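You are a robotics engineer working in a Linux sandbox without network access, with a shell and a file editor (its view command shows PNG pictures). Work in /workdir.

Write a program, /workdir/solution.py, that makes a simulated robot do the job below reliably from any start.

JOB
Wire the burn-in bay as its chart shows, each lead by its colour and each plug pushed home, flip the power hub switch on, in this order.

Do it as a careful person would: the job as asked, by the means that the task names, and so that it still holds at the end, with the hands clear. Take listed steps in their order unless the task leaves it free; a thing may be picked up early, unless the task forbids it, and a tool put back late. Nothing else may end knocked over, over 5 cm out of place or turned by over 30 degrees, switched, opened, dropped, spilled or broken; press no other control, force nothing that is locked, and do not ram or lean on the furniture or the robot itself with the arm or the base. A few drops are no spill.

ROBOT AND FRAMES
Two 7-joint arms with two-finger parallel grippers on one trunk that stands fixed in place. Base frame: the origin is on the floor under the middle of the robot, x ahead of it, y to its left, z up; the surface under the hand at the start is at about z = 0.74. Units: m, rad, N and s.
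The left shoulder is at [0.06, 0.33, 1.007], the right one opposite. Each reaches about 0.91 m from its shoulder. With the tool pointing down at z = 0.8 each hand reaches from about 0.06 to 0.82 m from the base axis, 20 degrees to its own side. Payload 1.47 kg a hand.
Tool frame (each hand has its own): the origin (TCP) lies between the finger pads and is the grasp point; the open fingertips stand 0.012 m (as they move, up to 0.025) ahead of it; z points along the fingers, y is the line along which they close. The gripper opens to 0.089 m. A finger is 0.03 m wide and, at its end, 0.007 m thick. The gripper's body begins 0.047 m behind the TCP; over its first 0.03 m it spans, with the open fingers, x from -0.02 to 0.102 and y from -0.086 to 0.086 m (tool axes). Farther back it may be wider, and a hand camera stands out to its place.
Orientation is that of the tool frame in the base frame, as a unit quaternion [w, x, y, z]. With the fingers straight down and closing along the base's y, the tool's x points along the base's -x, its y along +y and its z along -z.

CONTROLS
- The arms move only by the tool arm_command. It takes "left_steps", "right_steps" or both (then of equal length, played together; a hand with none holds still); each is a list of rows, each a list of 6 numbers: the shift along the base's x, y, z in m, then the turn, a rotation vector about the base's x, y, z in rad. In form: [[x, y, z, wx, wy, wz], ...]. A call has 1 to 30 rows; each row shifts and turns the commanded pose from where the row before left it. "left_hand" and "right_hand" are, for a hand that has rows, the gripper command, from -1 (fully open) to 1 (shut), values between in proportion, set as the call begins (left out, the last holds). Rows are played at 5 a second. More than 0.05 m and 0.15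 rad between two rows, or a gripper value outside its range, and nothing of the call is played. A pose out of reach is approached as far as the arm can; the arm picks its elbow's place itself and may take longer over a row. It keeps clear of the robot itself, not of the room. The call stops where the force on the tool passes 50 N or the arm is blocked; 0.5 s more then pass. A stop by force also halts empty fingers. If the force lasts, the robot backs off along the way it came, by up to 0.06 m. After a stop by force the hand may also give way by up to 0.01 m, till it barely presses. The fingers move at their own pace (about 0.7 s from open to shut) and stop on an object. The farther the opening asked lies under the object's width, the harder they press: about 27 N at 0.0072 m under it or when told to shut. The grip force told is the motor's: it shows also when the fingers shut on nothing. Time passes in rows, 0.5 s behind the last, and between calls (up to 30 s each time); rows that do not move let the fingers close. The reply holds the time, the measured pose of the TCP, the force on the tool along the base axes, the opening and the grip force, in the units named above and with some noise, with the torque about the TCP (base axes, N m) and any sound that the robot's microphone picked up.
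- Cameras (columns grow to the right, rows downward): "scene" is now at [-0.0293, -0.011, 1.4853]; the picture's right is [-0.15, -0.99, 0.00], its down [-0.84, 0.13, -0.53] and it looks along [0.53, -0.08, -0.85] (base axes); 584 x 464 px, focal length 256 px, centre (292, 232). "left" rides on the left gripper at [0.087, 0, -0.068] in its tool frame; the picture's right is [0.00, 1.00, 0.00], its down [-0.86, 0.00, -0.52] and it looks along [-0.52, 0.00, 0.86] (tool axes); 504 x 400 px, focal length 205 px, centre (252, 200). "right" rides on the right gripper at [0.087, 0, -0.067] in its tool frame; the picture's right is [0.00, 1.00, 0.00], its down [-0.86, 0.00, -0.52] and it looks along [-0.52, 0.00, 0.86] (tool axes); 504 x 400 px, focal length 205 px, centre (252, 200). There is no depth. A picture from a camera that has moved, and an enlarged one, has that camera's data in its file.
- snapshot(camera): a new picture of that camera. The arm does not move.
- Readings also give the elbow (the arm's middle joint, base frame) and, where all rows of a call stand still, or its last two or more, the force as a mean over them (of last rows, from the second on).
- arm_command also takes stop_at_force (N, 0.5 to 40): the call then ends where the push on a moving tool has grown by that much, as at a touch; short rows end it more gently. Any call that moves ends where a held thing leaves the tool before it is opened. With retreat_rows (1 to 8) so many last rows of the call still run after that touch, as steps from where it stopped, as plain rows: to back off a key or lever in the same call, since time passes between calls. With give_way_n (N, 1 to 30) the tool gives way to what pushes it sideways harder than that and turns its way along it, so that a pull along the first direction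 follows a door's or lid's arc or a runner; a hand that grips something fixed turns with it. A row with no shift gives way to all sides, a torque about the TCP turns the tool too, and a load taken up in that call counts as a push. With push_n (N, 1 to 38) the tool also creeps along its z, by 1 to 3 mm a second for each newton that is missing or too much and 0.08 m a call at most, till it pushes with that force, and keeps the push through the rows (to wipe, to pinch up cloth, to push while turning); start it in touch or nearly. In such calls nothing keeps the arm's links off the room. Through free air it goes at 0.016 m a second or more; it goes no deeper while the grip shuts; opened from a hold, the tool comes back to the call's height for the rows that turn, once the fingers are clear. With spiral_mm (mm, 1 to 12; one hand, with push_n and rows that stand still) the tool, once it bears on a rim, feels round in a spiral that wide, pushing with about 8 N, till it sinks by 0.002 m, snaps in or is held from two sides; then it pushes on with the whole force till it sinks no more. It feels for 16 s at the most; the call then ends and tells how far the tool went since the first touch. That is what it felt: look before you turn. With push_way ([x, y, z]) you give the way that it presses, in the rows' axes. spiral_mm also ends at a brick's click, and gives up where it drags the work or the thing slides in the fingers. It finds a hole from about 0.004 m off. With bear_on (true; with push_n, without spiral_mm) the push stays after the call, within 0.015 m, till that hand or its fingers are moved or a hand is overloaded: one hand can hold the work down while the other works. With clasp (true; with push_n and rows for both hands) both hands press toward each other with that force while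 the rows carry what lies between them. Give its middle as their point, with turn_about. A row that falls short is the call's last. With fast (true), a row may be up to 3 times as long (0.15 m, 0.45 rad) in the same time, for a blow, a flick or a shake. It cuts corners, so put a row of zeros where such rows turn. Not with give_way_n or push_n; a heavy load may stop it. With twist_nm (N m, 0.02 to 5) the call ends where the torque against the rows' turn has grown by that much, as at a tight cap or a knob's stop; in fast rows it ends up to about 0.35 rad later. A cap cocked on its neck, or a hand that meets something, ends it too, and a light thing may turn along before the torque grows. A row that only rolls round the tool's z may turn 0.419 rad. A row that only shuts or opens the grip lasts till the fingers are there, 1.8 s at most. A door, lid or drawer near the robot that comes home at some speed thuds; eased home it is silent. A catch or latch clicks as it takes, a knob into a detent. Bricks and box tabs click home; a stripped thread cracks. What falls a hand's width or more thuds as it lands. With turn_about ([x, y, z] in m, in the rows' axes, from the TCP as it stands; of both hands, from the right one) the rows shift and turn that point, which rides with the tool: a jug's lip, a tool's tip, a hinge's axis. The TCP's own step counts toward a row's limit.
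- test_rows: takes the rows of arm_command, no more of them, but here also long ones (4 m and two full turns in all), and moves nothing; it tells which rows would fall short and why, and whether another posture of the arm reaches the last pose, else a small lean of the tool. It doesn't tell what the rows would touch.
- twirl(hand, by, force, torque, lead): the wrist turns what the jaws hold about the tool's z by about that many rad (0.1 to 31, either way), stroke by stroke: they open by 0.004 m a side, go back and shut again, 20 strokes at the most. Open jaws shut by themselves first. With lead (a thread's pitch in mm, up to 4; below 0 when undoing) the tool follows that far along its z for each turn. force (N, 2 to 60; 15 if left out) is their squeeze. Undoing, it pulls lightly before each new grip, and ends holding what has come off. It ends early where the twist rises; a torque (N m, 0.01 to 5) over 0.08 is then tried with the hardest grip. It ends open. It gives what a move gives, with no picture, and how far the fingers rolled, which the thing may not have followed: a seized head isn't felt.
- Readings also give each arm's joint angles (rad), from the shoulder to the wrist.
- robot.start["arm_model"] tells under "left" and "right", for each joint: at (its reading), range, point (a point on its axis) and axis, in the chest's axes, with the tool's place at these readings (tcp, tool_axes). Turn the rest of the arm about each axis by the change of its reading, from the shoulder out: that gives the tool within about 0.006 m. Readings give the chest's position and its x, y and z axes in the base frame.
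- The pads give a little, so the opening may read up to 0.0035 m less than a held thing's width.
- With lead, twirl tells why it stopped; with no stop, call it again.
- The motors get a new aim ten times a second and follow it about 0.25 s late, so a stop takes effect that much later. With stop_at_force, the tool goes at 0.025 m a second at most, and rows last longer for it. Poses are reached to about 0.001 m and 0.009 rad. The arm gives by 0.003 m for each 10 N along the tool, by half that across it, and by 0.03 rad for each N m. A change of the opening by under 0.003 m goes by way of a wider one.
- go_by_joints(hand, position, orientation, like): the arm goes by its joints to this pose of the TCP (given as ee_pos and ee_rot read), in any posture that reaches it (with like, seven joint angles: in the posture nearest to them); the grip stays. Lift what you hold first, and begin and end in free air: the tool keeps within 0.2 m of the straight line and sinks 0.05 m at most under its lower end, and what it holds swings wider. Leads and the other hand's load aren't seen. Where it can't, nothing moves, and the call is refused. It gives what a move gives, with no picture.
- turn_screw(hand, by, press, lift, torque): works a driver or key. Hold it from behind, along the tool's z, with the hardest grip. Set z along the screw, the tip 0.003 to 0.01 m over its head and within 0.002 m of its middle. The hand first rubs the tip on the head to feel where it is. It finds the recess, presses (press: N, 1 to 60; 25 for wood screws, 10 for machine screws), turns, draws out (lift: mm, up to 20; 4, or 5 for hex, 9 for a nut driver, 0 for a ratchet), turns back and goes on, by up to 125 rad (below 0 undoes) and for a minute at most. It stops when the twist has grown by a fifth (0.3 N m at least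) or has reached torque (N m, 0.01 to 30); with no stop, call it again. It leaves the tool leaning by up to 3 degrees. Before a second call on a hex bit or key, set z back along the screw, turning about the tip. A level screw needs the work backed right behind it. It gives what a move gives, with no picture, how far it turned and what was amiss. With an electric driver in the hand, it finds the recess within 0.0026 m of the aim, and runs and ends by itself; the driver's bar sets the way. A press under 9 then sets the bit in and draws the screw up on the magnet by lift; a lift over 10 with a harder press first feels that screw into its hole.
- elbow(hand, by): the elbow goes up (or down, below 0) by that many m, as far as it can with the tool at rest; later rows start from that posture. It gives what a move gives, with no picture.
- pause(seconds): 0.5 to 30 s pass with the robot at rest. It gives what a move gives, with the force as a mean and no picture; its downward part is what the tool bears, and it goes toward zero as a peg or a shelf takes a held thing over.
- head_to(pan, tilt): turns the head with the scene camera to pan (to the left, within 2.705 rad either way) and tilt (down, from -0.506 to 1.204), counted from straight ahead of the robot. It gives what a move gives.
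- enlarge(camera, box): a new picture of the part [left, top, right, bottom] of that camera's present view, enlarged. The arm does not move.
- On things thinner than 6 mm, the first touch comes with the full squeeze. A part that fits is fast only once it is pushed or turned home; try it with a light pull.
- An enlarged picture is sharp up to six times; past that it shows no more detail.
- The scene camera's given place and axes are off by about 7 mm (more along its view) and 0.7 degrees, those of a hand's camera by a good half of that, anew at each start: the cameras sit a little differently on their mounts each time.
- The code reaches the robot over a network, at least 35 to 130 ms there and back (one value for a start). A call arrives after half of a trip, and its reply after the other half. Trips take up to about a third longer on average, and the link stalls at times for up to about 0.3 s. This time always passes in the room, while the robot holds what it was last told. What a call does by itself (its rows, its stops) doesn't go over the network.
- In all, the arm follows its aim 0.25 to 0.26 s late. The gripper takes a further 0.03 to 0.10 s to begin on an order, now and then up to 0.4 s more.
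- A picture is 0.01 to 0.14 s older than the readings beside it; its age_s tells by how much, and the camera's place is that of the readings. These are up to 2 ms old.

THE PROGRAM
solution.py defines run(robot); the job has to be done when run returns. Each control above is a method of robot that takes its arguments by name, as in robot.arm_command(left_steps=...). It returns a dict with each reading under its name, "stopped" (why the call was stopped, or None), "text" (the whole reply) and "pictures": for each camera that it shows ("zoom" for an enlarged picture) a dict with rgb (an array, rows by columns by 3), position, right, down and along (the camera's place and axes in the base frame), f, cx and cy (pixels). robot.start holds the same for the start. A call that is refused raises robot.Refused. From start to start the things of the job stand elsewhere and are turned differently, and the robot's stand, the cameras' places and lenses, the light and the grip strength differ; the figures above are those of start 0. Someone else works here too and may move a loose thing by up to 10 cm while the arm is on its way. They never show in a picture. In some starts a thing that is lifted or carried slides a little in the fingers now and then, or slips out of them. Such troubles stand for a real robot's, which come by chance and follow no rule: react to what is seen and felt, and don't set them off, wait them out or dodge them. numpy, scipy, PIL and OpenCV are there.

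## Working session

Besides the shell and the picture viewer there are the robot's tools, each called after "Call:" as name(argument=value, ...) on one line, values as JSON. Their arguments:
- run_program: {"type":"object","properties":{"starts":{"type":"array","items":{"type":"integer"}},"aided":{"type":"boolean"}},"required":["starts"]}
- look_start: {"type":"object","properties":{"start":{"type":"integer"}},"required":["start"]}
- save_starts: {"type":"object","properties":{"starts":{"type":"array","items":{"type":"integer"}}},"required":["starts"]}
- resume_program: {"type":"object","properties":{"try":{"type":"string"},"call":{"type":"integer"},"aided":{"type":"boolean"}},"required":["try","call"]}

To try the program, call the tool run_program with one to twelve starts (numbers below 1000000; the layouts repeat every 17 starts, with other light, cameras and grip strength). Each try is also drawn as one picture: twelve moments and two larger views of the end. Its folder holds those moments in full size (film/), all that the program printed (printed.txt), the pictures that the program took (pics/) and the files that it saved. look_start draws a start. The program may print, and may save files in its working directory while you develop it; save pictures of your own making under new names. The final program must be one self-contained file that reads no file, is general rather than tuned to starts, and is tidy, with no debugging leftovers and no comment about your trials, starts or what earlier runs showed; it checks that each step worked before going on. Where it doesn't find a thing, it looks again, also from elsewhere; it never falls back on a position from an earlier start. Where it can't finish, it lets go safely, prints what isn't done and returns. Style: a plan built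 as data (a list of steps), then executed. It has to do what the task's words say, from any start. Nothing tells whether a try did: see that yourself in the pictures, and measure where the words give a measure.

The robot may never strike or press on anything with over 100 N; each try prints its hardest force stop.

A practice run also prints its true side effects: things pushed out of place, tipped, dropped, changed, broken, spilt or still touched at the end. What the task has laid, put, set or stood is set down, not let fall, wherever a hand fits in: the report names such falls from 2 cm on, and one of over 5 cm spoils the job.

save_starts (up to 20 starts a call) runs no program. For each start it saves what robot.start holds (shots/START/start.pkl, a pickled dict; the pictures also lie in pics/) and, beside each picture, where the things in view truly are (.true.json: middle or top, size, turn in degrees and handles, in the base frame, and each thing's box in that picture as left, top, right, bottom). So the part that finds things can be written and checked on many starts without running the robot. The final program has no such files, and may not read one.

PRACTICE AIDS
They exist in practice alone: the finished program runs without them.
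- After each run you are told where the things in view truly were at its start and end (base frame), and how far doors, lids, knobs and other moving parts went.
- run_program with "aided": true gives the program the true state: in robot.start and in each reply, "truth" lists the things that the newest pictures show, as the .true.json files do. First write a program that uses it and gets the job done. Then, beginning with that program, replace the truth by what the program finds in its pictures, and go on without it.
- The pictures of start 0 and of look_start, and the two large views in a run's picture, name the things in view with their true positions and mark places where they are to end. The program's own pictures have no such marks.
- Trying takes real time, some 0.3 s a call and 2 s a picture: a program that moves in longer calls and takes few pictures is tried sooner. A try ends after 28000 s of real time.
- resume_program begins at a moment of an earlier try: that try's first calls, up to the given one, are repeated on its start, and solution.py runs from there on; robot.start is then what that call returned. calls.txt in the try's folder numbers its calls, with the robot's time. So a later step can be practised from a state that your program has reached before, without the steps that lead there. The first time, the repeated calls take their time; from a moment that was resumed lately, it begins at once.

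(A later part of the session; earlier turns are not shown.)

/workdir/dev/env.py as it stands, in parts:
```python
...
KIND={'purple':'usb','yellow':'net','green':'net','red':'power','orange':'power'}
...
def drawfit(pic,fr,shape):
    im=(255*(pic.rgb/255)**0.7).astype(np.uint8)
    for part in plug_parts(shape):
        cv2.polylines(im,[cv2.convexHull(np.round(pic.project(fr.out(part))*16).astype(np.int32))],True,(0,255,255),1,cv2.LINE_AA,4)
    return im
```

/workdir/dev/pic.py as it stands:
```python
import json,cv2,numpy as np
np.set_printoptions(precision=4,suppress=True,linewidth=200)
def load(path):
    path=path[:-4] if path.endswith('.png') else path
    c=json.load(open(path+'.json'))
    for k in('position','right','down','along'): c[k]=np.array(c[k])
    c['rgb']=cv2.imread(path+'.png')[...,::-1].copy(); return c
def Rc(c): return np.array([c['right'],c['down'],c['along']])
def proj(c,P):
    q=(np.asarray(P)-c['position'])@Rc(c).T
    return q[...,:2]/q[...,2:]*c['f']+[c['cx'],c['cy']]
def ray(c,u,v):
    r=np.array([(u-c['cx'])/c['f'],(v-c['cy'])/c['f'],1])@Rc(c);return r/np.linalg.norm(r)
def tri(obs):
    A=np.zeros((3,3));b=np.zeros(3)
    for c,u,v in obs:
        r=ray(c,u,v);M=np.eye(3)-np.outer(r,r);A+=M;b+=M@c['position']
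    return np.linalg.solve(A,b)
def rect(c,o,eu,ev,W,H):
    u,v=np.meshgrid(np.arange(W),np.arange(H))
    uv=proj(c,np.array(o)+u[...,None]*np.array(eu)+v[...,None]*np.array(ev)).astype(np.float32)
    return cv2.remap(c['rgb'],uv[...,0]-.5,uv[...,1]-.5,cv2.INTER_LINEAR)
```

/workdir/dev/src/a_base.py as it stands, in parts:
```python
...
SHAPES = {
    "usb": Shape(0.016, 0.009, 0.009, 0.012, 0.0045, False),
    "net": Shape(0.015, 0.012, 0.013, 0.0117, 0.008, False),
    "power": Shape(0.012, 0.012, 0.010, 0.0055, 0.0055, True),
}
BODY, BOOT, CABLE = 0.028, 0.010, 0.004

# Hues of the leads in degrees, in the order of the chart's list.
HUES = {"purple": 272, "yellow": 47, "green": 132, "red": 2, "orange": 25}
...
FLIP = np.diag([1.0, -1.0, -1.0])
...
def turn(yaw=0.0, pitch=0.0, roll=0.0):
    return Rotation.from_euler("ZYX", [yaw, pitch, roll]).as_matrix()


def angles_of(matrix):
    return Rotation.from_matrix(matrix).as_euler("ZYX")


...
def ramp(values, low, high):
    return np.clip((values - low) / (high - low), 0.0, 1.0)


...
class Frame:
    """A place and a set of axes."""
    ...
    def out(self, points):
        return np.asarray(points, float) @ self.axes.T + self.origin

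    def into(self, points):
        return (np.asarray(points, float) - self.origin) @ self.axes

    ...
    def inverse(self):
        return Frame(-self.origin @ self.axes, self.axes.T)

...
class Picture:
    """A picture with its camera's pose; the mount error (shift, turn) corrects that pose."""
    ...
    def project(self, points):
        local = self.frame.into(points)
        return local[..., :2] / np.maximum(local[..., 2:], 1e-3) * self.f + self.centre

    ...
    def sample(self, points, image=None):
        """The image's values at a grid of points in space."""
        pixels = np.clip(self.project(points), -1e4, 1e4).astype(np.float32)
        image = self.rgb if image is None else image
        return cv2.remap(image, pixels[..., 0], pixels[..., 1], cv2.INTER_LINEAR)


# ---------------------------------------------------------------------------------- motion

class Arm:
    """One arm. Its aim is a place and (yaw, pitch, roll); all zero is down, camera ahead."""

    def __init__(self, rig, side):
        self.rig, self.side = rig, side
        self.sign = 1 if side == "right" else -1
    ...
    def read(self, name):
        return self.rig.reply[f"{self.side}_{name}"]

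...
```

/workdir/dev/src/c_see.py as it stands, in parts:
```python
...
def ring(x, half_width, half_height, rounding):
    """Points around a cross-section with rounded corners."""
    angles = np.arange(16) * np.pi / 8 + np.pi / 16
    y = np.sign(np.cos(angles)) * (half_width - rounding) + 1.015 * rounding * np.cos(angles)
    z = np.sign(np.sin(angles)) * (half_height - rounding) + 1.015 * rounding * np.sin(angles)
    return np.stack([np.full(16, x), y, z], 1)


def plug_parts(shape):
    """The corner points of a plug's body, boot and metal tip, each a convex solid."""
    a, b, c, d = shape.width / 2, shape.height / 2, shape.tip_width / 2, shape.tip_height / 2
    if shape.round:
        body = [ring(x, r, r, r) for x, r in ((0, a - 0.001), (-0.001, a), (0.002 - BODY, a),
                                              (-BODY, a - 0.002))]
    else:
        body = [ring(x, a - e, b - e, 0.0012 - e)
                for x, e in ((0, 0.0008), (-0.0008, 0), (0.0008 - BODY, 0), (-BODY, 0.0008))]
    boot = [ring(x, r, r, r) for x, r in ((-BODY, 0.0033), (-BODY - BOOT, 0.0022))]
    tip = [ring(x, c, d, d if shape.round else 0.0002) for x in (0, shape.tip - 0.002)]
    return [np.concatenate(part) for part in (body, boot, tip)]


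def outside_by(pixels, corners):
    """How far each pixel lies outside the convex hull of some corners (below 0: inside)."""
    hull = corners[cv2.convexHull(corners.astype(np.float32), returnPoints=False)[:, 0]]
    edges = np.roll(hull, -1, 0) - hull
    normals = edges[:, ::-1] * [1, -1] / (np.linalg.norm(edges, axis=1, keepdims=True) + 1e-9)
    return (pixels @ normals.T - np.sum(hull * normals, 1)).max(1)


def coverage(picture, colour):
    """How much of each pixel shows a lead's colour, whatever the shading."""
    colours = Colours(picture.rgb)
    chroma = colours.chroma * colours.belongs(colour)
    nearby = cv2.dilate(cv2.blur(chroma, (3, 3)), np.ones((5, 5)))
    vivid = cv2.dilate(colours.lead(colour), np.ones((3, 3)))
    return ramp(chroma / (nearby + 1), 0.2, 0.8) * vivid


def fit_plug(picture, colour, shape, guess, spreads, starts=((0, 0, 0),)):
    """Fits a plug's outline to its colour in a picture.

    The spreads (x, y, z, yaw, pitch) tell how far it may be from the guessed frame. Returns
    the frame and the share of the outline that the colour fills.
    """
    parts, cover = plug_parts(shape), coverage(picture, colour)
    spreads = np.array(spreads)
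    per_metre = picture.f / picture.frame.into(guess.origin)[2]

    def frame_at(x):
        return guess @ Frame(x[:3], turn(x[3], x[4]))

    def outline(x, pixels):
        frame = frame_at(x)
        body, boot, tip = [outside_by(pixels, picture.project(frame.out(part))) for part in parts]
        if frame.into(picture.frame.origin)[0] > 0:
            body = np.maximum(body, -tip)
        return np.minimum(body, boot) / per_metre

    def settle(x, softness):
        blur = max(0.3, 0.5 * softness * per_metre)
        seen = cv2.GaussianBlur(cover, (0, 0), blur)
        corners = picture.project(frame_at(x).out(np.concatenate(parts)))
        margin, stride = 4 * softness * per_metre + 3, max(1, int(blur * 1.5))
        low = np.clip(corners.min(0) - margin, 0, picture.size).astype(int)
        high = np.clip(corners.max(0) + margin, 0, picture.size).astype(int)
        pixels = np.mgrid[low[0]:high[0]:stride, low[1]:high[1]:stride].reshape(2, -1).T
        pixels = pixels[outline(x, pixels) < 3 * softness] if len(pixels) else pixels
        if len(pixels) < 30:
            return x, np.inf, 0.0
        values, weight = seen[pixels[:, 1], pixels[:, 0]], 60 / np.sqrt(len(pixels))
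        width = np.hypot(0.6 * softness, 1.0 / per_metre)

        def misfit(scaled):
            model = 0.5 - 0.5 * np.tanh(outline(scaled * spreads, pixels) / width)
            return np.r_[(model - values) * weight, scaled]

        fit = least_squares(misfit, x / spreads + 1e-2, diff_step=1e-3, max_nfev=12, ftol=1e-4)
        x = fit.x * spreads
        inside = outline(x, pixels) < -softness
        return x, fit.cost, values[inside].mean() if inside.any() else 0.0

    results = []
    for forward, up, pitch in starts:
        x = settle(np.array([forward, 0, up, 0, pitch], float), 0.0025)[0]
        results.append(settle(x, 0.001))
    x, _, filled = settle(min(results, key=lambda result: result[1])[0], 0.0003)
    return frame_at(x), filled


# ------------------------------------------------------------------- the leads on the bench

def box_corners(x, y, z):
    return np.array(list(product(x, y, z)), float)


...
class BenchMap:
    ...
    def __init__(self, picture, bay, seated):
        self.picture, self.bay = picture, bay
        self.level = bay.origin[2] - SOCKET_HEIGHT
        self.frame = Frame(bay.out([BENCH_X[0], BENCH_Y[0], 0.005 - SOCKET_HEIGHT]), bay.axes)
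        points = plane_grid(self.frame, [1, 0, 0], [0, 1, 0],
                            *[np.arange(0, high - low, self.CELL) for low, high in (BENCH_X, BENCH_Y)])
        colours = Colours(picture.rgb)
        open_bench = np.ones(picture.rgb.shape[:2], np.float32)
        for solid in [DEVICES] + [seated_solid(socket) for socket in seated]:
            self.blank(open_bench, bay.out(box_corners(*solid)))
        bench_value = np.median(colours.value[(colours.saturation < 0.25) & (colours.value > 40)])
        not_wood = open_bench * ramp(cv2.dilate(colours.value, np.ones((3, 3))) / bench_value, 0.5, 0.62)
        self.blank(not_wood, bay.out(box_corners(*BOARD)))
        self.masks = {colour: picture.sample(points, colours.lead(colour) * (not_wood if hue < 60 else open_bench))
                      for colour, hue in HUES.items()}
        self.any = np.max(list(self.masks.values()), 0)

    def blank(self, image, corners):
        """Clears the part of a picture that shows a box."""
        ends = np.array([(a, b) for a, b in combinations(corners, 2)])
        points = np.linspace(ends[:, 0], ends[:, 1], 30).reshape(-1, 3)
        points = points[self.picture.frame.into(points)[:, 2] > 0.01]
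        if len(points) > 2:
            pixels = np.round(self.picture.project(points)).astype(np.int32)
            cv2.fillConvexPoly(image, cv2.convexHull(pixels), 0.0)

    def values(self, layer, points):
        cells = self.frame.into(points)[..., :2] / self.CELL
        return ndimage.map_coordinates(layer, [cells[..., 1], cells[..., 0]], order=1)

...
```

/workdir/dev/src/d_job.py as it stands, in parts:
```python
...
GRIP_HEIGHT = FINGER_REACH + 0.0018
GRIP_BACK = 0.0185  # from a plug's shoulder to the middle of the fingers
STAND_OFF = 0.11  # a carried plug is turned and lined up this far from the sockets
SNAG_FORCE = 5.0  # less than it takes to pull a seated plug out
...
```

```bash
cd /workdir && cat > dev/t_hand.py <<'E'
exec(open('/workdir/dev/env.py').read())
import re
def samples(run,start):
    S=pickle.load(open(f'/workdir/shots/{start}/start.pkl','rb'))
    log=open(f'/workdir/runs/{run}/printed.txt').read().splitlines()
    err={}
    for l in log:
        m=re.match(r'.* sight (left|right) .*\] \[(.*)\]',l)
        if m: err[m[1]]=np.array(m[2].split(),float)/1000
    mounts={}
    for s in('left','right'):
        ax=Rotation.from_quat(np.roll(S[s+'_ee_rot'],-1)).as_matrix()@FLIP
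        mounts[s]=Frame(S[s+'_ee_pos'],ax).inverse()@Picture(S['pictures'][s],s).frame
    rows=[];side=None
    for i,l in enumerate(log):
        m=re.search(r' (left|right) \d$',l)
        if m: side=m[1]
        if ' hold ' in l:
            m=re.search(r'true (\w+) plug \[.*\] (\S+) (\S+) in hand \[(.*)\]',log[i-1]);rows.append((m[1],side,float(m[3]),np.array(m[4].split(),float)/1000))
    pics=[]
    for f in sorted(glob.glob(f'/workdir/runs/{run}/pics/*zoom.json'),key=lambda f:int(f.split('/')[-1][:-10])):
        c=json.load(open(f))
        if c['position'][2]<0.885 and c['along'][0]<-0.49 and c['f']>400: pics.append(f[:-5])
    assert len(pics)==len(rows),(len(pics),len(rows))
    for (c,side,tilt,p),f in zip(rows,pics):
        d=load(f);hand=Picture(d,side).frame@mounts[side].inverse();sh=SHAPES[KIND[c]]
        pitch=np.radians(90-tilt);p=p-[0,0,np.sin(pitch)*(0.038-sh.tip)/2]
        yield c,sh,Picture(d,side,err[side]),hand@Frame(p,turn(0,pitch)),hand
if __name__=='__main__':
    D=list(samples('008_start1',1))+list(samples('008_start12',12));ims=[]
    for k in (0,2,4,6,8,13,15,17,19,20):
        c,sh,p,t,hand=D[k];u=p.project(t.out([-.012,0,0])).astype(int)
        cov=(coverage(p,c)[...,None]*np.ones(3)*255).astype(np.uint8)
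        im=np.vstack([drawfit(p,t,sh)[u[1]-150:u[1]+130,u[0]-90:u[0]+90],cov[u[1]-150:u[1]+130,u[0]-90:u[0]+90]]);ims.append(im)
    cv2.imwrite('/workdir/dev/g.png',np.hstack(ims)[...,::-1])
E
python dev/t_hand.py
```

```text
(no output)
```

View /workdir/dev/g.png

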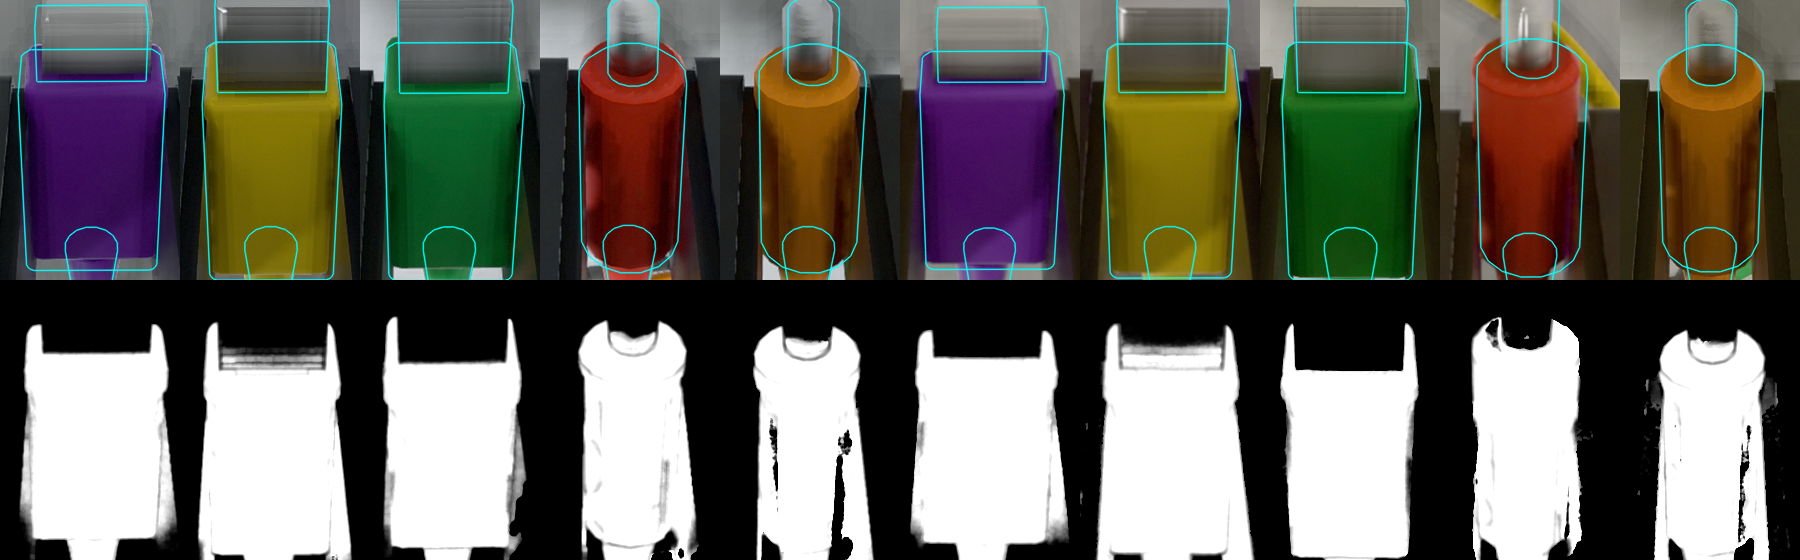

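```bash
cd /workdir && python - <<'E'
p='dev/src/c_see.py';s=open(p).read()
old=s[s.index("    def blank(self"):s.index("    def values(self")]
s=s.replace(old,'')
s=s.replace("self.blank(open_bench, bay.out(box_corners(*solid)))","picture.blank(open_bench, bay.out(box_corners(*solid)))").replace("self.blank(not_wood,","picture.blank(not_wood,")
s=s.replace("def fit_plug(picture, colour, shape, guess, spreads, starts=((0, 0, 0),)):","def fit_plug(picture, colour, shape, guess, spreads, starts=((0, 0, 0),), hidden=(), trust=60):")
s=s.replace("""    spreads = np.array(spreads)
    per_metre""","""    spreads, usable = np.array(spreads), np.ones(cover.shape, np.float32)
    for corners in hidden:
        picture.blank(usable, corners)
    per_metre""")
s=s.replace("""        seen = cv2.GaussianBlur(cover, (0, 0), blur)
""","""        seen = cv2.GaussianBlur(cover, (0, 0), blur)
""")
s=s.replace("""        pixels = pixels[outline(x, pixels) < 3 * softness] if len(pixels) else pixels
""","""        pixels = pixels[usable[pixels[:, 1], pixels[:, 0]] > 0]
        pixels = pixels[outline(x, pixels) < 3 * softness] if len(pixels) else pixels
""").replace("60 / np.sqrt(len(pixels))","trust / np.sqrt(len(pixels))")
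open(p,'w').write(s)
p='dev/src/a_base.py';s=open(p).read()
s=s.replace('''        return cv2.remap(image, pixels[..., 0], pixels[..., 1], cv2.INTER_LINEAR)
''','''        return cv2.remap(image, pixels[..., 0], pixels[..., 1], cv2.INTER_LINEAR)

    def blank(self, image, corners):
        """Clears the part of an image that shows a box."""
        ends = np.array(list(combinations(corners, 2)))
        points = np.linspace(ends[:, 0], ends[:, 1], 30).reshape(-1, 3)
        points = points[self.frame.into(points)[:, 2] > 0.01]
        if len(points) > 2:
            cv2.fillConvexPoly(image, cv2.convexHull(np.round(self.project(points)).astype(np.int32)), 0.0)
''')
open(p,'w').write(s)
E
cat > dev/t_hand2.py <<'E'
__name__='x';exec(open('/workdir/dev/t_hand.py').read())
D=list(samples('008_start1',1))+list(samples('008_start12',12))
for trust,sp in ((60,(0.002,0.001,0.002,0.02,0.08)),(25,(0.002,0.001,0.002,0.02,0.08)),(12,(0.002,0.001,0.002,0.02,0.1))):
  print('trust',trust)
  for off in ((0,0,0),(0,0.004,0),(0.005,0,0),(0,0,0.25),(-0.004,-0.003,-0.2)):
    E=[]
    for c,sh,p,t,hand in D[::2]+D[9:10]:
        g=t@Frame([-.0185,0,0],np.eye(3))@Frame([off[0],0,off[1]],turn(0,off[2]))@Frame([.0185,0,0],np.eye(3))
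        hid=[hand.out(box_corners((-0.015,0.015),(s*(sh.width/2-0.0012),s*0.03),(-0.025,0.01))) for s in(-1,1)]
        f,fill=fit_plug(p,c,sh,g,sp,hidden=hid,trust=trust)
        E.append(np.r_[t.into(f.out([sh.tip,0,0]))*1000-[sh.tip*1000,0,0],np.degrees(angles_of((t.inverse()@f).axes)[1]),fill])
    E=np.array(E);print(off,'tip z',E[:,2].round(1),'rms x %.1f pitch %.1f fill %.2f'%(np.sqrt((E[:,0]**2).mean()),np.sqrt((E[:,3]**2).mean()),E[:,4].min()))
E
python dev/t_hand2.py
```

```text
trust 60
(0, 0, 0) tip z [ -3.1  -4.5  -2.7 -10.1 -10.1  -2.2  -2.6  -6.3  -1.3  -2.5 -10.  -10.9] rms x 2.5 pitch 8.6 fill 0.93
(0, 0.004, 0) tip z [ -2.7  -3.9  -2.3  -9.   -9.1  -1.8  -2.   -5.3  -1.   -1.7  -9.  -10. ] rms x 2.1 pitch 8.0 fill 0.93
(0.005, 0, 0) tip z [ -2.7  -4.1  -2.3  -9.   -9.1  -1.7  -2.   -5.4  -0.9  -1.7  -9.1 -10. ] rms x 2.1 pitch 8.1 fill 0.93
(0, 0, 0.25) tip z [ -4.1  -5.9  -3.3 -12.1 -11.8  -2.9  -3.6  -8.2  -2.1  -3.9 -12.8 -13.1] rms x 3.5 pitch 10.2 fill 0.93
(-0.004, -0.003, -0.2) tip z [ -3.3  -4.5  -2.8 -10.1 -10.2  -2.3  -2.8  -6.4  -1.6  -2.6 -10.1 -11.2] rms x 2.6 pitch 8.5 fill 0.93
trust 25
(0, 0, 0) tip z [-1.9 -2.4 -1.9 -3.8 -3.8 -1.2 -1.6 -3.6 -0.8 -1.3 -3.6 -3.9] rms x 0.5 pitch 4.5 fill 0.93
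(0, 0.004, 0) tip z [-0.3 -0.5 -0.4 -1.2 -0.4  0.3 -0.  -1.4  0.6  0.6 -0.9 -1.2] rms x 1.2 pitch 2.7 fill 0.94
(0.005, 0, 0) tip z [-0.3 -0.9 -0.3 -1.8 -2.   0.4 -0.1 -1.7  0.7  0.4 -1.7 -2. ] rms x 1.4 pitch 3.9 fill 0.92
(0, 0, 0.25) tip z [-4.6 -6.  -4.2 -8.7 -8.6 -3.6 -4.4 -7.7 -3.1 -4.9 -8.4 -8.8] rms x 2.3 pitch 8.6 fill 0.93
(-0.004, -0.003, -0.2) tip z [-2.4 -2.6 -2.3 -2.9 -2.3 -1.7 -2.1 -3.9 -1.4 -1.5 -2.4 -3.1] rms x 0.7 pitch 2.8 fill 0.94
trust 12
(0, 0, 0) tip z [-1.  -1.2 -1.1 -1.6 -1.1 -0.4 -1.  -2.4 -0.3 -0.8 -1.2 -1.4] rms x 0.6 pitch 2.4 fill 0.94
(0, 0.004, 0) tip z [1.4 1.3 1.2 1.3 1.6 1.9 1.4 0.2 1.9 1.8 1.9 1.3] rms x 2.1 pitch 1.2 fill 0.94
(0.005, 0, 0) tip z [ 1.3  0.7  1.2 -0.   0.1  1.9  1.3 -0.2  2.   1.5  0.2 -0. ] rms x 2.7 pitch 2.9 fill 0.91
(0, 0, 0.25) tip z [-4.8 -6.  -4.8 -7.3 -7.1 -4.2 -4.8 -7.4 -3.8 -5.4 -7.  -7.2] rms x 1.9 pitch 8.8 fill 0.93
(-0.004, -0.003, -0.2) tip z [-1.8 -1.7 -2.  -1.6 -1.5 -1.3 -1.8 -2.1 -1.3 -1.2 -1.1 -1.8] rms x 0.8 pitch 0.7 fill 0.94
```

```bash
cd /workdir && cat > dev/t_hand3.py <<'E'
__name__='x';exec(open('/workdir/dev/t_hand.py').read())
D=list(samples('008_start1',1))+list(samples('008_start12',12))
def mk(L,bl):
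    def plug_parts(shape):
        a, b, c, d = shape.width / 2, shape.height / 2, shape.tip_width / 2, shape.tip_height / 2
        if shape.round:
            body = [ring(x, r, r, r) for x, r in ((0, a - 0.0003), (-0.0003, a), (0.002 - L, a),(-L, a - 0.002))]
        else:
            body = [ring(x, a - e, b - e, 0.0012 - e) for x, e in ((0, 0.0008), (-0.0008, 0), (0.0008 - L, 0), (-L, 0.0008))]
        boot = [ring(x, r, r, r) for x, r in ((-L, 0.0033), (-L - bl, 0.0022))]
        tip = [ring(x, c, d, d if shape.round else 0.0002) for x in (0, shape.tip - 0.002)]
        return [np.concatenate(part) for part in (body, boot, tip)]
    return plug_parts
for L in (0.028,0.027,0.026):
    plug_parts=mk(L,0.038-L);E={}
    for c,sh,p,t,hand in D:
        hid=[hand.out(box_corners((-0.015,0.015),(s*(sh.width/2-0.0012),s*0.03),(-0.025,0.01))) for s in(-1,1)]
        f,fill=fit_plug(p,c,sh,t,(0.002,0.001,0.002,0.02,0.1),hidden=hid,trust=40)
        E.setdefault(c,[]).append(np.r_[t.into(f.origin)[[0,2]]*1000,np.degrees(angles_of((t.inverse()@f).axes)[1])])
    print(L)
    for c in E: print(' ',c,np.mean(E[c],0).round(1),np.std(E[c],0).round(1))
E
python dev/t_hand3.py; python - <<'E'
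__name__='x';exec(open('/workdir/dev/t_hand.py').read())
D=list(samples('008_start1',1))+list(samples('008_start12',12));ims=[]
for k in (2,6,8,19):
    c,sh,p,t,hand=D[k];u=p.project(t.out([-.012,0,0])).astype(int)
    ims+=[(255*(p.rgb/255)**0.6).astype(np.uint8)[:,u[0]-100:u[0]+100],drawfit(p,t,sh)[:,u[0]-100:u[0]+100]]
cv2.imwrite('/workdir/dev/g.png',np.hstack(ims)[...,::-1])
E
```

```text
0.028
  purple [-0.6 -2.   1.2] [0.2 0.3 0.2]
  yellow [-0.1 -3.2  6.4] [0.3 0.3 1.9]
  green [-1.  -1.6  0.9] [0.5 0.5 0.5]
  red [-1.9 -4.2  7.9] [0.5 1.4 2.7]
  orange [-2.7 -5.9 14.8] [0.9 1.1 4.7]
0.027
  purple [-0.3 -1.5  2.5] [0.2 0.3 0.3]
  yellow [-0.1 -2.9  8.5] [0.3 0.3 2.1]
  green [-0.7 -1.2  2.1] [0.5 0.5 0.4]
  red [-1.5 -3.7  9.2] [0.5 1.4 2.9]
  orange [-2.4 -5.4 16.9] [1.  1.3 4.3]
0.026
  purple [-0.1 -1.1  4.4] [0.2 0.3 0.2]
  yellow [ 0.  -2.5 10.8] [0.3 0.3 2.4]
  green [-0.4 -0.7  3.7] [0.6 0.6 0.3]
  red [-1.  -2.9 10.7] [0.5 1.4 3.5]
  orange [-2.  -4.9 18.9] [1.1 1.4 3.8]
```

View /workdir/dev/g.png

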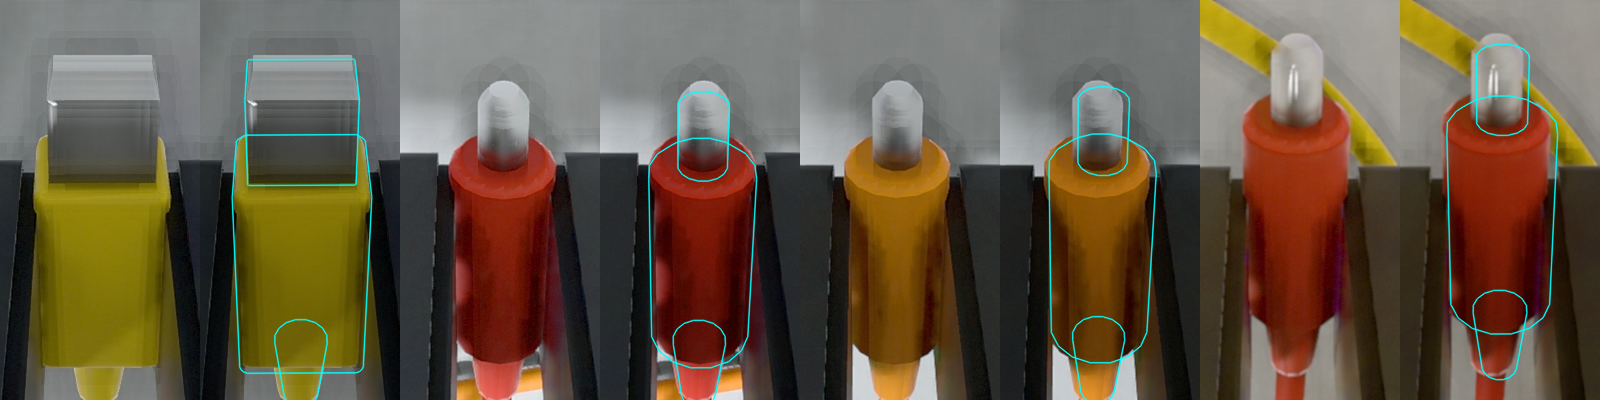

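```bash
cd /workdir && python - <<'E'
p='dev/src/c_see.py';s=open(p).read()
s=s.replace("""    return ramp(chroma / (nearby + 1), 0.2, 0.8) * vivid
""","""    pure = ramp(cv2.dilate(colours.saturation, np.ones((3, 3))), 0.42, 0.58)
    return ramp(chroma / (nearby + 1), 0.2, 0.8) * vivid * pure
""")
s=s.replace("""        pixels = pixels[usable[pixels[:, 1], pixels[:, 0]] > 0]
""","""        cable = picture.project(frame_at(x).out([-BODY - BOOT - softness, 0, 0]))
        pixels = pixels[(usable[pixels[:, 1], pixels[:, 0]] > 0)
                        & (np.linalg.norm(pixels - cable, axis=1) > (0.004 + 2 * softness) * per_metre)]
""")
s=s.replace("((0, a - 0.001), (-0.001, a),","((0, a - 0.0005), (-0.0005, a),")
open(p,'w').write(s)
E
sed -i 's/for L in (0.028,0.027,0.026)/for L in (0.028,0.027)/' dev/t_hand3.py; python dev/t_hand3.py; sed -i 's/^for trust,sp in .*/for trust,sp in ((60,(0.002,0.001,0.002,0.02,0.12)),(30,(0.002,0.001,0.002,0.02,0.12))):/' dev/t_hand2.py; python dev/t_hand2.py
```

```text
0.028
  purple [-1.  -2.4  0.6] [0.2 0.3 0.2]
  yellow [-0.5 -3.   4.5] [0.4 0.2 1.3]
  green [-1.1 -1.7  0.3] [0.4 0.5 0.3]
  red [-2.2 -4.5  6.8] [0.5 1.4 3.1]
  orange [-2.9 -5.9 14.6] [1.1 1.4 4.3]
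0.027
  purple [-0.8 -2.1  2.6] [0.2 0.3 0.2]
  yellow [-0.4 -2.7  6.7] [0.3 0.3 1.4]
  green [-0.9 -1.4  1.9] [0.4 0.5 0.3]
  red [-1.6 -3.8  8.8] [0.4 1.3 3.2]
  orange [-2.5 -5.3 16.6] [1.1 1.5 3.8]
trust 60
(0, 0, 0) tip z [ -3.6  -3.8  -2.8 -12.  -11.8  -2.1  -3.2  -5.4  -1.6  -4.8 -11.8 -13.6] rms x 3.6 pitch 9.5 fill 0.93
(0, 0.004, 0) tip z [ -3.   -3.3  -2.4 -10.9 -10.8  -1.7  -2.6  -4.4  -1.2  -4.1 -10.7 -12.3] rms x 3.1 pitch 8.9 fill 0.93
(0.005, 0, 0) tip z [ -3.1  -3.4  -2.5 -10.9 -11.   -1.6  -2.6  -4.6  -1.   -4.1 -10.8 -12.4] rms x 3.1 pitch 8.9 fill 0.93
(0, 0, 0.25) tip z [ -4.4  -4.8  -3.4 -13.3 -12.9  -2.7  -4.   -6.5  -2.1  -5.9 -13.7 -14.7] rms x 4.2 pitch 10.4 fill 0.93
(-0.004, -0.003, -0.2) tip z [ -3.9  -4.1  -3.1 -12.4 -12.1  -2.3  -3.5  -5.7  -1.8  -5.1 -12.3 -13.8] rms x 3.8 pitch 9.6 fill 0.93
trust 30
(0, 0, 0) tip z [-2.4 -2.6 -2.1 -6.3 -5.8 -1.4 -2.1 -3.8 -1.  -2.9 -6.  -6.7] rms x 1.2 pitch 5.8 fill 0.92
(0, 0.004, 0) tip z [-1.  -1.  -0.9 -3.5 -2.3 -0.2 -0.7 -1.9  0.1 -1.1 -3.4 -4. ] rms x 0.6 pitch 3.9 fill 0.93
(0.005, 0, 0) tip z [-1.  -1.  -0.8 -4.3 -4.  -0.1 -0.7 -2.   0.3 -1.3 -4.  -4.5] rms x 0.6 pitch 4.9 fill 0.92
(0, 0, 0.25) tip z [ -4.4  -4.9  -3.8  -9.8  -9.6  -3.1  -4.2  -6.4  -2.6  -5.5  -9.4 -10.2] rms x 2.8 pitch 8.6 fill 0.93
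(-0.004, -0.003, -0.2) tip z [-3.1 -3.3 -2.7 -6.5 -4.2 -2.  -2.8 -4.6 -1.7 -3.6 -6.  -6.5] rms x 1.8 pitch 4.6 fill 0.93
```

```bash
cd /workdir && python - <<'E'
p='dev/src/c_see.py';s=open(p).read()
s=s.replace("""        return guess @ Frame(x[:3], turn(x[3], x[4]))
""","""        axes, pivot = turn(x[3], x[4]), np.array([-GRIP_BACK, 0, 0])
        return guess @ Frame(x[:3] + pivot - axes @ pivot, axes)
""")
s=s.replace("""        body, boot, tip = [outside_by(pixels, picture.project(frame.out(part))) for part in parts]
""","""        body, boot, tip = [outside_by(pixels, picture.project(frame.out(part * [1, width, 1])))
                           for part, width in zip(parts, (1 + x[5], 1, 1))]
""")
s=s.replace("spreads, usable = np.array(spreads),","spreads, usable = np.r_[spreads, 0.15],")
s=s.replace("np.array([forward, 0, up, 0, pitch], float)","np.array([forward, 0, up, 0, pitch, 0], float)")
open(p,'w').write(s)
p='dev/src/a_base.py';s=open(p).read()
s=s.replace("BODY, BOOT, CABLE = 0.028, 0.010, 0.004\n","BODY, BOOT, CABLE = 0.028, 0.010, 0.004\nGRIP_BACK = 0.0185  # from a plug's shoulder to the middle of the fingers\n")
open(p,'w').write(s)
p='dev/src/d_job.py';s=open(p).read()
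s=s.replace("GRIP_BACK = 0.0185  # from a plug's shoulder to the middle of the fingers\n","")
open(p,'w').write(s)
E
sed -i 's/^for trust,sp in .*/for trust,sp,H in ((30,(0.002,0.001,0.002,0.02,0.12),1),(30,(0.002,0.001,0.002,0.02,0.12),0),(15,(0.002,0.001,0.002,0.02,0.12),0)):/; s/hidden=hid/hidden=hid*H/' dev/t_hand2.py; python dev/t_hand2.py
```

```text
trust 30
(0, 0, 0) tip z [-1.1 -1.8 -0.8 -6.7 -5.  -0.1 -1.  -3.3  0.4 -2.4 -7.  -5.8] rms x 0.8 pitch 6.9 fill 0.95
(0, 0.004, 0) tip z [ 0.8  0.2  0.7 -4.3 -2.7  1.5  0.8 -1.   1.8 -0.3 -4.3 -3.6] rms x 1.4 pitch 6.0 fill 0.95
(0.005, 0, 0) tip z [ 1.4  0.9  1.5 -3.4 -2.3  2.2  1.4 -0.3  2.4  0.3 -3.4 -2.8] rms x 1.9 pitch 5.8 fill 0.96
(0, 0, 0.25) tip z [-1.6 -2.4 -1.3 -8.  -8.5 -0.6 -1.5 -4.2 -0.  -3.1 -8.2 -7.1] rms x 1.4 pitch 8.2 fill 0.93
(-0.004, -0.003, -0.2) tip z [ -3.8  -4.7  -3.3 -10.1  -7.9  -2.5  -3.9  -7.   -1.9  -5.4 -10.4  -8.9] rms x 2.7 pitch 7.9 fill 0.96
trust 30
(0, 0, 0) tip z [-1.9 -3.3 -1.1 -9.  -8.6 -0.4 -2.1 -5.7  1.  -3.1 -8.4 -9.5] rms x 2.0 pitch 9.4 fill 0.90
(0, 0.004, 0) tip z [ 0.1 -1.6  0.6 -6.9 -6.7  1.1  0.  -3.2  2.6 -1.  -6.5 -7.8] rms x 1.4 pitch 9.8 fill 0.89
(0.005, 0, 0) tip z [ 0.7 -0.7  1.1 -5.7 -6.1  1.8  0.6 -2.3  3.5 -0.4 -5.4 -6.9] rms x 1.4 pitch 9.0 fill 0.89
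(0, 0, 0.25) tip z [ -2.5  -4.2  -1.5 -10.1 -10.1  -1.   -2.7  -6.9   0.7  -3.9 -10.9 -11.1] rms x 2.6 pitch 11.4 fill 0.90
(-0.004, -0.003, -0.2) tip z [ -4.9  -6.3  -3.6 -11.6 -10.9  -3.1  -5.2  -9.7  -1.3  -6.  -10.6 -12.1] rms x 3.8 pitch 9.3 fill 0.92
trust 15
(0, 0, 0) tip z [-0.8 -1.8 -0.8 -4.3 -3.5 -0.1 -1.1 -3.8  0.6 -1.8 -3.3 -4.2] rms x 0.5 pitch 4.6 fill 0.92
(0, 0.004, 0) tip z [ 1.6  0.   1.3 -1.9 -0.7  2.   1.3 -1.3  2.5  0.5 -0.8 -2.1] rms x 1.6 pitch 4.5 fill 0.91
(0.005, 0, 0) tip z [ 2.4  1.1  2.3 -1.4 -0.9  3.1  2.1 -0.2  3.8  1.5 -0.8 -1.5] rms x 2.5 pitch 4.0 fill 0.90
(0, 0, 0.25) tip z [-1.8 -3.9 -1.7 -7.8 -7.4 -1.  -2.1 -5.7 -0.2 -3.5 -7.4 -8.1] rms x 1.3 pitch 9.6 fill 0.91
(-0.004, -0.003, -0.2) tip z [-4.3 -4.9 -4.1 -5.7 -5.2 -3.4 -4.6 -7.5 -2.5 -4.8 -4.8 -5.4] rms x 2.8 pitch 3.4 fill 0.92
```

```bash
cd /workdir && python - <<'E'
__name__='x';exec(open('/workdir/dev/t_hand.py').read())
D=list(samples('008_start1',1))+list(samples('008_start12',12));ims=[]
for k in (6,8,15,20,9):
    c,sh,p,t,hand=D[k];u=p.project(t.out([-.012,0,0])).astype(int)
    hid=[hand.out(box_corners((-0.015,0.015),(s*(sh.width/2-0.0012),s*0.03),(-0.025,0.01))) for s in(-1,1)]
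    f,fill=fit_plug(p,c,sh,t,(0.002,0.001,0.002,0.02,0.12),hidden=hid,trust=30)
    us=np.ones(p.rgb.shape[:2],np.float32)
    for h in hid:p.blank(us,h)
    cov=coverage(p,c);q=Picture(dict(p.data,rgb=(np.dstack([cov,cov,cov*us+.4*(1-us)])*200).astype(np.uint8)),p.camera);q.frame=p.frame
    ims+=[drawfit(q,t,sh)[:,u[0]-90:u[0]+90],drawfit(q,f,sh)[:,u[0]-90:u[0]+90]]
cv2.imwrite('/workdir/dev/g.png',np.hstack(ims)[...,::-1])
E
```

```text
(no output)
```

View /workdir/dev/g.png

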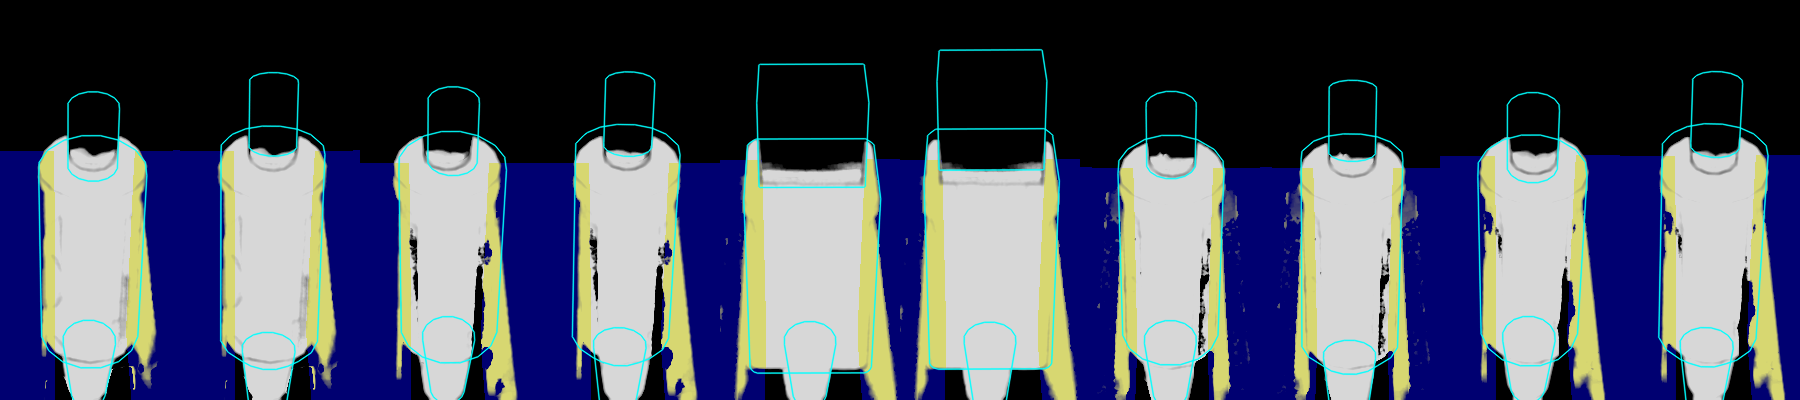

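```bash
cd /workdir && python - <<'E'
p='dev/src/c_see.py';s=open(p).read()
old=s[s.index("def fit_plug("):s.index("# ------------------------------------------------------------------- the leads on the bench")]
new='''def fit_plug(picture, colour, shape, guess, spreads, trust=40):
    """Fits a plug's outline to its colour in a picture, from coarse to fine.

    The spreads (x, y, z, yaw, pitch) tell how far it may be from the guessed frame. Returns
    the frame and the share of the outline that the colour fills. The metal tip and the finger
    pads mirror the colour, so the tip is left out and the apparent width is left free.
    """
    parts, cover = plug_parts(shape), coverage(picture, colour)
    spreads, pivot = np.r_[spreads, 0.15], np.array([-GRIP_BACK, 0, 0])
    per_metre = picture.f / picture.frame.into(guess.origin)[2]

    def frame_at(x):
        axes = turn(x[3], x[4])
        return guess @ Frame(x[:3] + pivot - axes @ pivot, axes)

    def outside(x, pixels, part):
        return outside_by(pixels, picture.project(frame_at(x).out(part * [1, 1 + x[5], 1]))) / per_metre

    x = np.zeros(6)
    for softness in (0.002, 0.001, 0.0005, 0.0003):
        blur = max(0.3, 0.4 * softness * per_metre)
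        corners = picture.project(frame_at(x).out(parts[0]))
        margin, stride = 4 * softness * per_metre + 3, max(1, int(blur * 1.5))
        low = np.clip(corners.min(0) - margin, 0, picture.size).astype(int)
        high = np.clip(corners.max(0) + margin, 0, picture.size).astype(int)
        pixels = np.mgrid[low[0]:high[0]:stride, low[1]:high[1]:stride].reshape(2, -1).T
        body, boot, tip = [outside(x, pixels, part) for part in parts]
        pixels = pixels[(body < 3 * softness + 1 / per_metre) & (np.minimum(tip, boot - 0.0005) > 0.0003)]
        if len(pixels) < 30:
            return guess, 0.0
        values = cv2.GaussianBlur(cover, (0, 0), blur)[pixels[:, 1], pixels[:, 0]]

        def misfit(scaled):
            edge = outside(scaled * spreads, pixels, parts[0]) / np.hypot(0.5 * softness, 1 / per_metre)
            return np.r_[(0.5 - 0.5 * np.tanh(edge) - values) * trust / np.sqrt(len(pixels)), scaled]

        x = least_squares(misfit, x / spreads + 1e-2, diff_step=1e-3, max_nfev=12, ftol=1e-4).x * spreads
    inside = outside(x, pixels, parts[0]) < -softness
    return frame_at(x), values[inside].mean() if inside.any() else 0.0


'''
s=s.replace(old,new)
s=s.replace("((-BODY, 0.0033), (-BODY - BOOT, 0.0022))","((-BODY, 0.0035), (-BODY - BOOT, 0.0024))")
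open(p,'w').write(s)
E
sed -i 's/^for trust,sp,H in .*/for trust,sp,H in ((60,(0.002,0.001,0.002,0.02,0.12),1),(30,(0.002,0.001,0.002,0.02,0.12),0)):/; s/hidden=hid\*H,//' dev/t_hand2.py; python dev/t_hand2.py
```

```text
trust 60
(0, 0, 0) tip z [ -5.9 -27.3  -1.6  -8.8  -7.   -1.9  -7.1 -27.    3.9  -5.   -8.   -8.3] rms x 6.8 pitch 23.5 fill 0.91
(0, 0.004, 0) tip z [ -2.9 -26.4   0.6  -6.8  -4.9   0.4  -3.9 -24.3   6.   -2.2  -6.5  -6.2] rms x 5.6 pitch 23.3 fill 0.90
(0.005, 0, 0) tip z [ -2.3 -26.3   1.1  -6.2  -4.6   1.   -3.1 -21.2   6.5  -1.6  -6.7  -5.5] rms x 5.5 pitch 23.2 fill 0.88
(0, 0, 0.25) tip z [ -6.9 -27.2  -2.9 -12.3 -10.2  -3.6  -9.6 -24.7   2.9  -6.9 -10.4 -12. ] rms x 6.7 pitch 25.6 fill 0.90
(-0.004, -0.003, -0.2) tip z [ -9.1 -27.8  -4.2 -11.3 -10.   -4.7 -11.7 -30.3   1.1  -8.4 -10.  -10.1] rms x 8.1 pitch 22.9 fill 0.87
trust 30
(0, 0, 0) tip z [-0.9 -4.3 -0.2 -4.  -3.9  0.1 -1.3 -4.1  1.8 -1.8 -5.1 -5.2] rms x 1.2 pitch 6.8 fill 0.93
(0, 0.004, 0) tip z [ 2.1 -2.7  2.6 -1.6 -2.4  3.   1.9 -1.7  4.4  1.1 -3.1 -3.1] rms x 1.1 pitch 8.2 fill 0.91
(0.005, 0, 0) tip z [ 2.6 -2.   2.9 -0.1  0.3  3.3  2.4 -4.5  4.9  1.9 -1.3 -1.7] rms x 1.5 pitch 5.9 fill 0.93
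(0, 0, 0.25) tip z [ -3.  -19.   -3.   -8.   -9.1  -3.3  -3.7 -18.4  -0.7  -4.   -8.9  -9.2] rms x 3.2 pitch 18.1 fill 0.83
(-0.004, -0.003, -0.2) tip z [-4.5 -4.8 -3.1 -7.  -6.6 -2.8 -4.9 -2.6 -1.1 -5.3 -5.7 -6.9] rms x 3.5 pitch 4.8 fill 0.93
```

```bash
cd /workdir && python - <<'E'
p='dev/src/c_see.py';s=open(p).read()
s=s.replace("guess, spreads, trust=40):","guess, spreads, trust=40, hidden=()):")
s=s.replace("""    per_metre = picture.f / picture.frame.into(guess.origin)[2]

    def frame_at""","""    per_metre = picture.f / picture.frame.into(guess.origin)[2]
    usable = np.ones(cover.shape, np.float32)
    for corners in hidden:
        picture.blank(usable, corners)

    def frame_at""")
s=s.replace("""        pixels = pixels[(body < 3 * softness + 1 / per_metre) & (np.minimum(tip, boot - 0.0005) > 0.0003)]
""","""        pixels = pixels[(body < 3 * softness + 1 / per_metre) & (np.minimum(tip, boot) > 0.0003)
                        & (usable[pixels[:, 1], pixels[:, 0]] > 0)]
""")
open(p,'w').write(s)
E
sed -i 's/trust=trust/trust=trust,hidden=hid/; s/sh.width\/2-0.0012/sh.width\/2-H/; s/^for trust,sp,H in .*/for trust,sp,H in ((60,(0.002,0.0005,0.002,0.01,0.12),0.0012),(30,(0.002,0.0005,0.002,0.01,0.12),0.0012),(40,(0.002,0.0005,0.002,0.01,0.12),0.0005)):/' dev/t_hand2.py; python dev/t_hand2.py
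```

```text
trust 60
(0, 0, 0) tip z [ 0.7  1.3  0.7 -0.6  3.1  1.5  0.1  0.3  1.3 -0.3  0.1  1.4] rms x 1.4 pitch 3.3 fill 0.96
(0, 0.004, 0) tip z [3.8 4.7 4.1 2.7 5.5 4.8 3.2 4.  4.5 3.2 3.2 3.1] rms x 2.6 pitch 5.1 fill 0.96
(0.005, 0, 0) tip z [4.4 5.5 3.2 3.7 5.5 5.5 3.8 4.5 5.4 4.1 4.  3.7] rms x 2.8 pitch 5.3 fill 0.96
(0, 0, 0.25) tip z [ -0.6 -21.4  -2.2  -3.2   1.4  -9.8  -1.3   2.6  -1.2  -2.4  -1.7  -0.4] rms x 3.0 pitch 11.1 fill 0.81
(-0.004, -0.003, -0.2) tip z [-3.4 -2.8 -3.4 -4.2  0.8 -2.6 -4.  -3.5 -2.8 -4.1 -3.7 -1. ] rms x 2.1 pitch 2.8 fill 0.96
trust 30
(0, 0, 0) tip z [ 0.7  1.2  0.6 -0.5  0.7  1.4  0.1  0.2  1.2 -0.1  0.1 -0.5] rms x 0.4 pitch 2.4 fill 0.92
(0, 0.004, 0) tip z [3.8 4.5 3.9 2.5 3.4 4.6 3.1 3.7 4.4 3.1 3.2 1.9] rms x 1.9 pitch 4.6 fill 0.92
(0.005, 0, 0) tip z [4.3 4.2 4.5 3.6 4.6 5.3 3.7 4.1 6.1 4.1 4.1 2.9] rms x 2.3 pitch 5.2 fill 0.92
(0, 0, 0.25) tip z [-1.1 -3.5 -3.8 -3.8 -2.  -2.6 -1.7 -4.4 -2.9 -2.8 -2.3 -2.3] rms x 1.1 pitch 3.2 fill 0.92
(-0.004, -0.003, -0.2) tip z [-3.2 -1.9 -2.7 -3.4 -1.2 -1.9 -3.8 -2.5 -2.2 -3.2 -3.4 -3.2] rms x 2.3 pitch 2.2 fill 0.92
trust 40
(0, 0, 0) tip z [ 0.7  1.3  0.6 -0.4  0.1  1.4  0.1  0.3  1.3 -0.1  0.1  0.5] rms x 0.3 pitch 2.4 fill 0.92
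(0, 0.004, 0) tip z [3.8 4.6 4.  2.7 3.2 4.7 3.1 3.9 4.5 3.2 3.3 2.2] rms x 1.8 pitch 4.7 fill 0.91
(0.005, 0, 0) tip z [4.3 5.3 4.6 3.7 4.1 5.4 3.7 4.4 5.3 4.1 4.1 3.7] rms x 2.3 pitch 5.3 fill 0.91
(0, 0, 0.25) tip z [-0.8 -2.2 -2.  -3.3 -2.  -1.4 -1.5 -3.2 -1.4 -2.5 -2.  -1.9] rms x 0.9 pitch 2.1 fill 0.92
(-0.004, -0.003, -0.2) tip z [-3.3 -2.4 -3.  -3.7 -3.5 -2.2 -3.9 -3.  -2.5 -3.6 -3.6 -2.9] rms x 2.2 pitch 1.4 fill 0.92
```

```bash
cd /workdir && python - <<'E'
import glob,json,cv2,numpy as np
r='runs/008_start12'
fs=sorted(glob.glob(r+'/pics/*zoom.json'),key=lambda f:int(f.split('/')[-1][:-10]))
S=[];H=[]
for f in fs:
    c=json.load(open(f));n=int(f.split('/')[-1][:-10])
    if c['position'][2]>1.4 and c['f']<700 and 355<n<465: S.append(f[:-5]+'.png')
    if c['position'][2]<1.0 and 455<n<520: H.append(f[:-5]+'.png')
print(len(S),len(H))
def lab(f,im): im=im.copy();cv2.putText(im,f.split('/')[-1][:-9],(4,16),0,0.6,(0,255,255),2);return im
a=np.hstack([lab(f,cv2.imread(f)[20:320,200:560]) for f in S[:5]])
b=np.hstack([lab(f,cv2.resize(cv2.imread(f),(360,286))) for f in H[:5]])
cv2.imwrite('dev/g.png',np.vstack([a,b]))
E
```

```text
9 8
```

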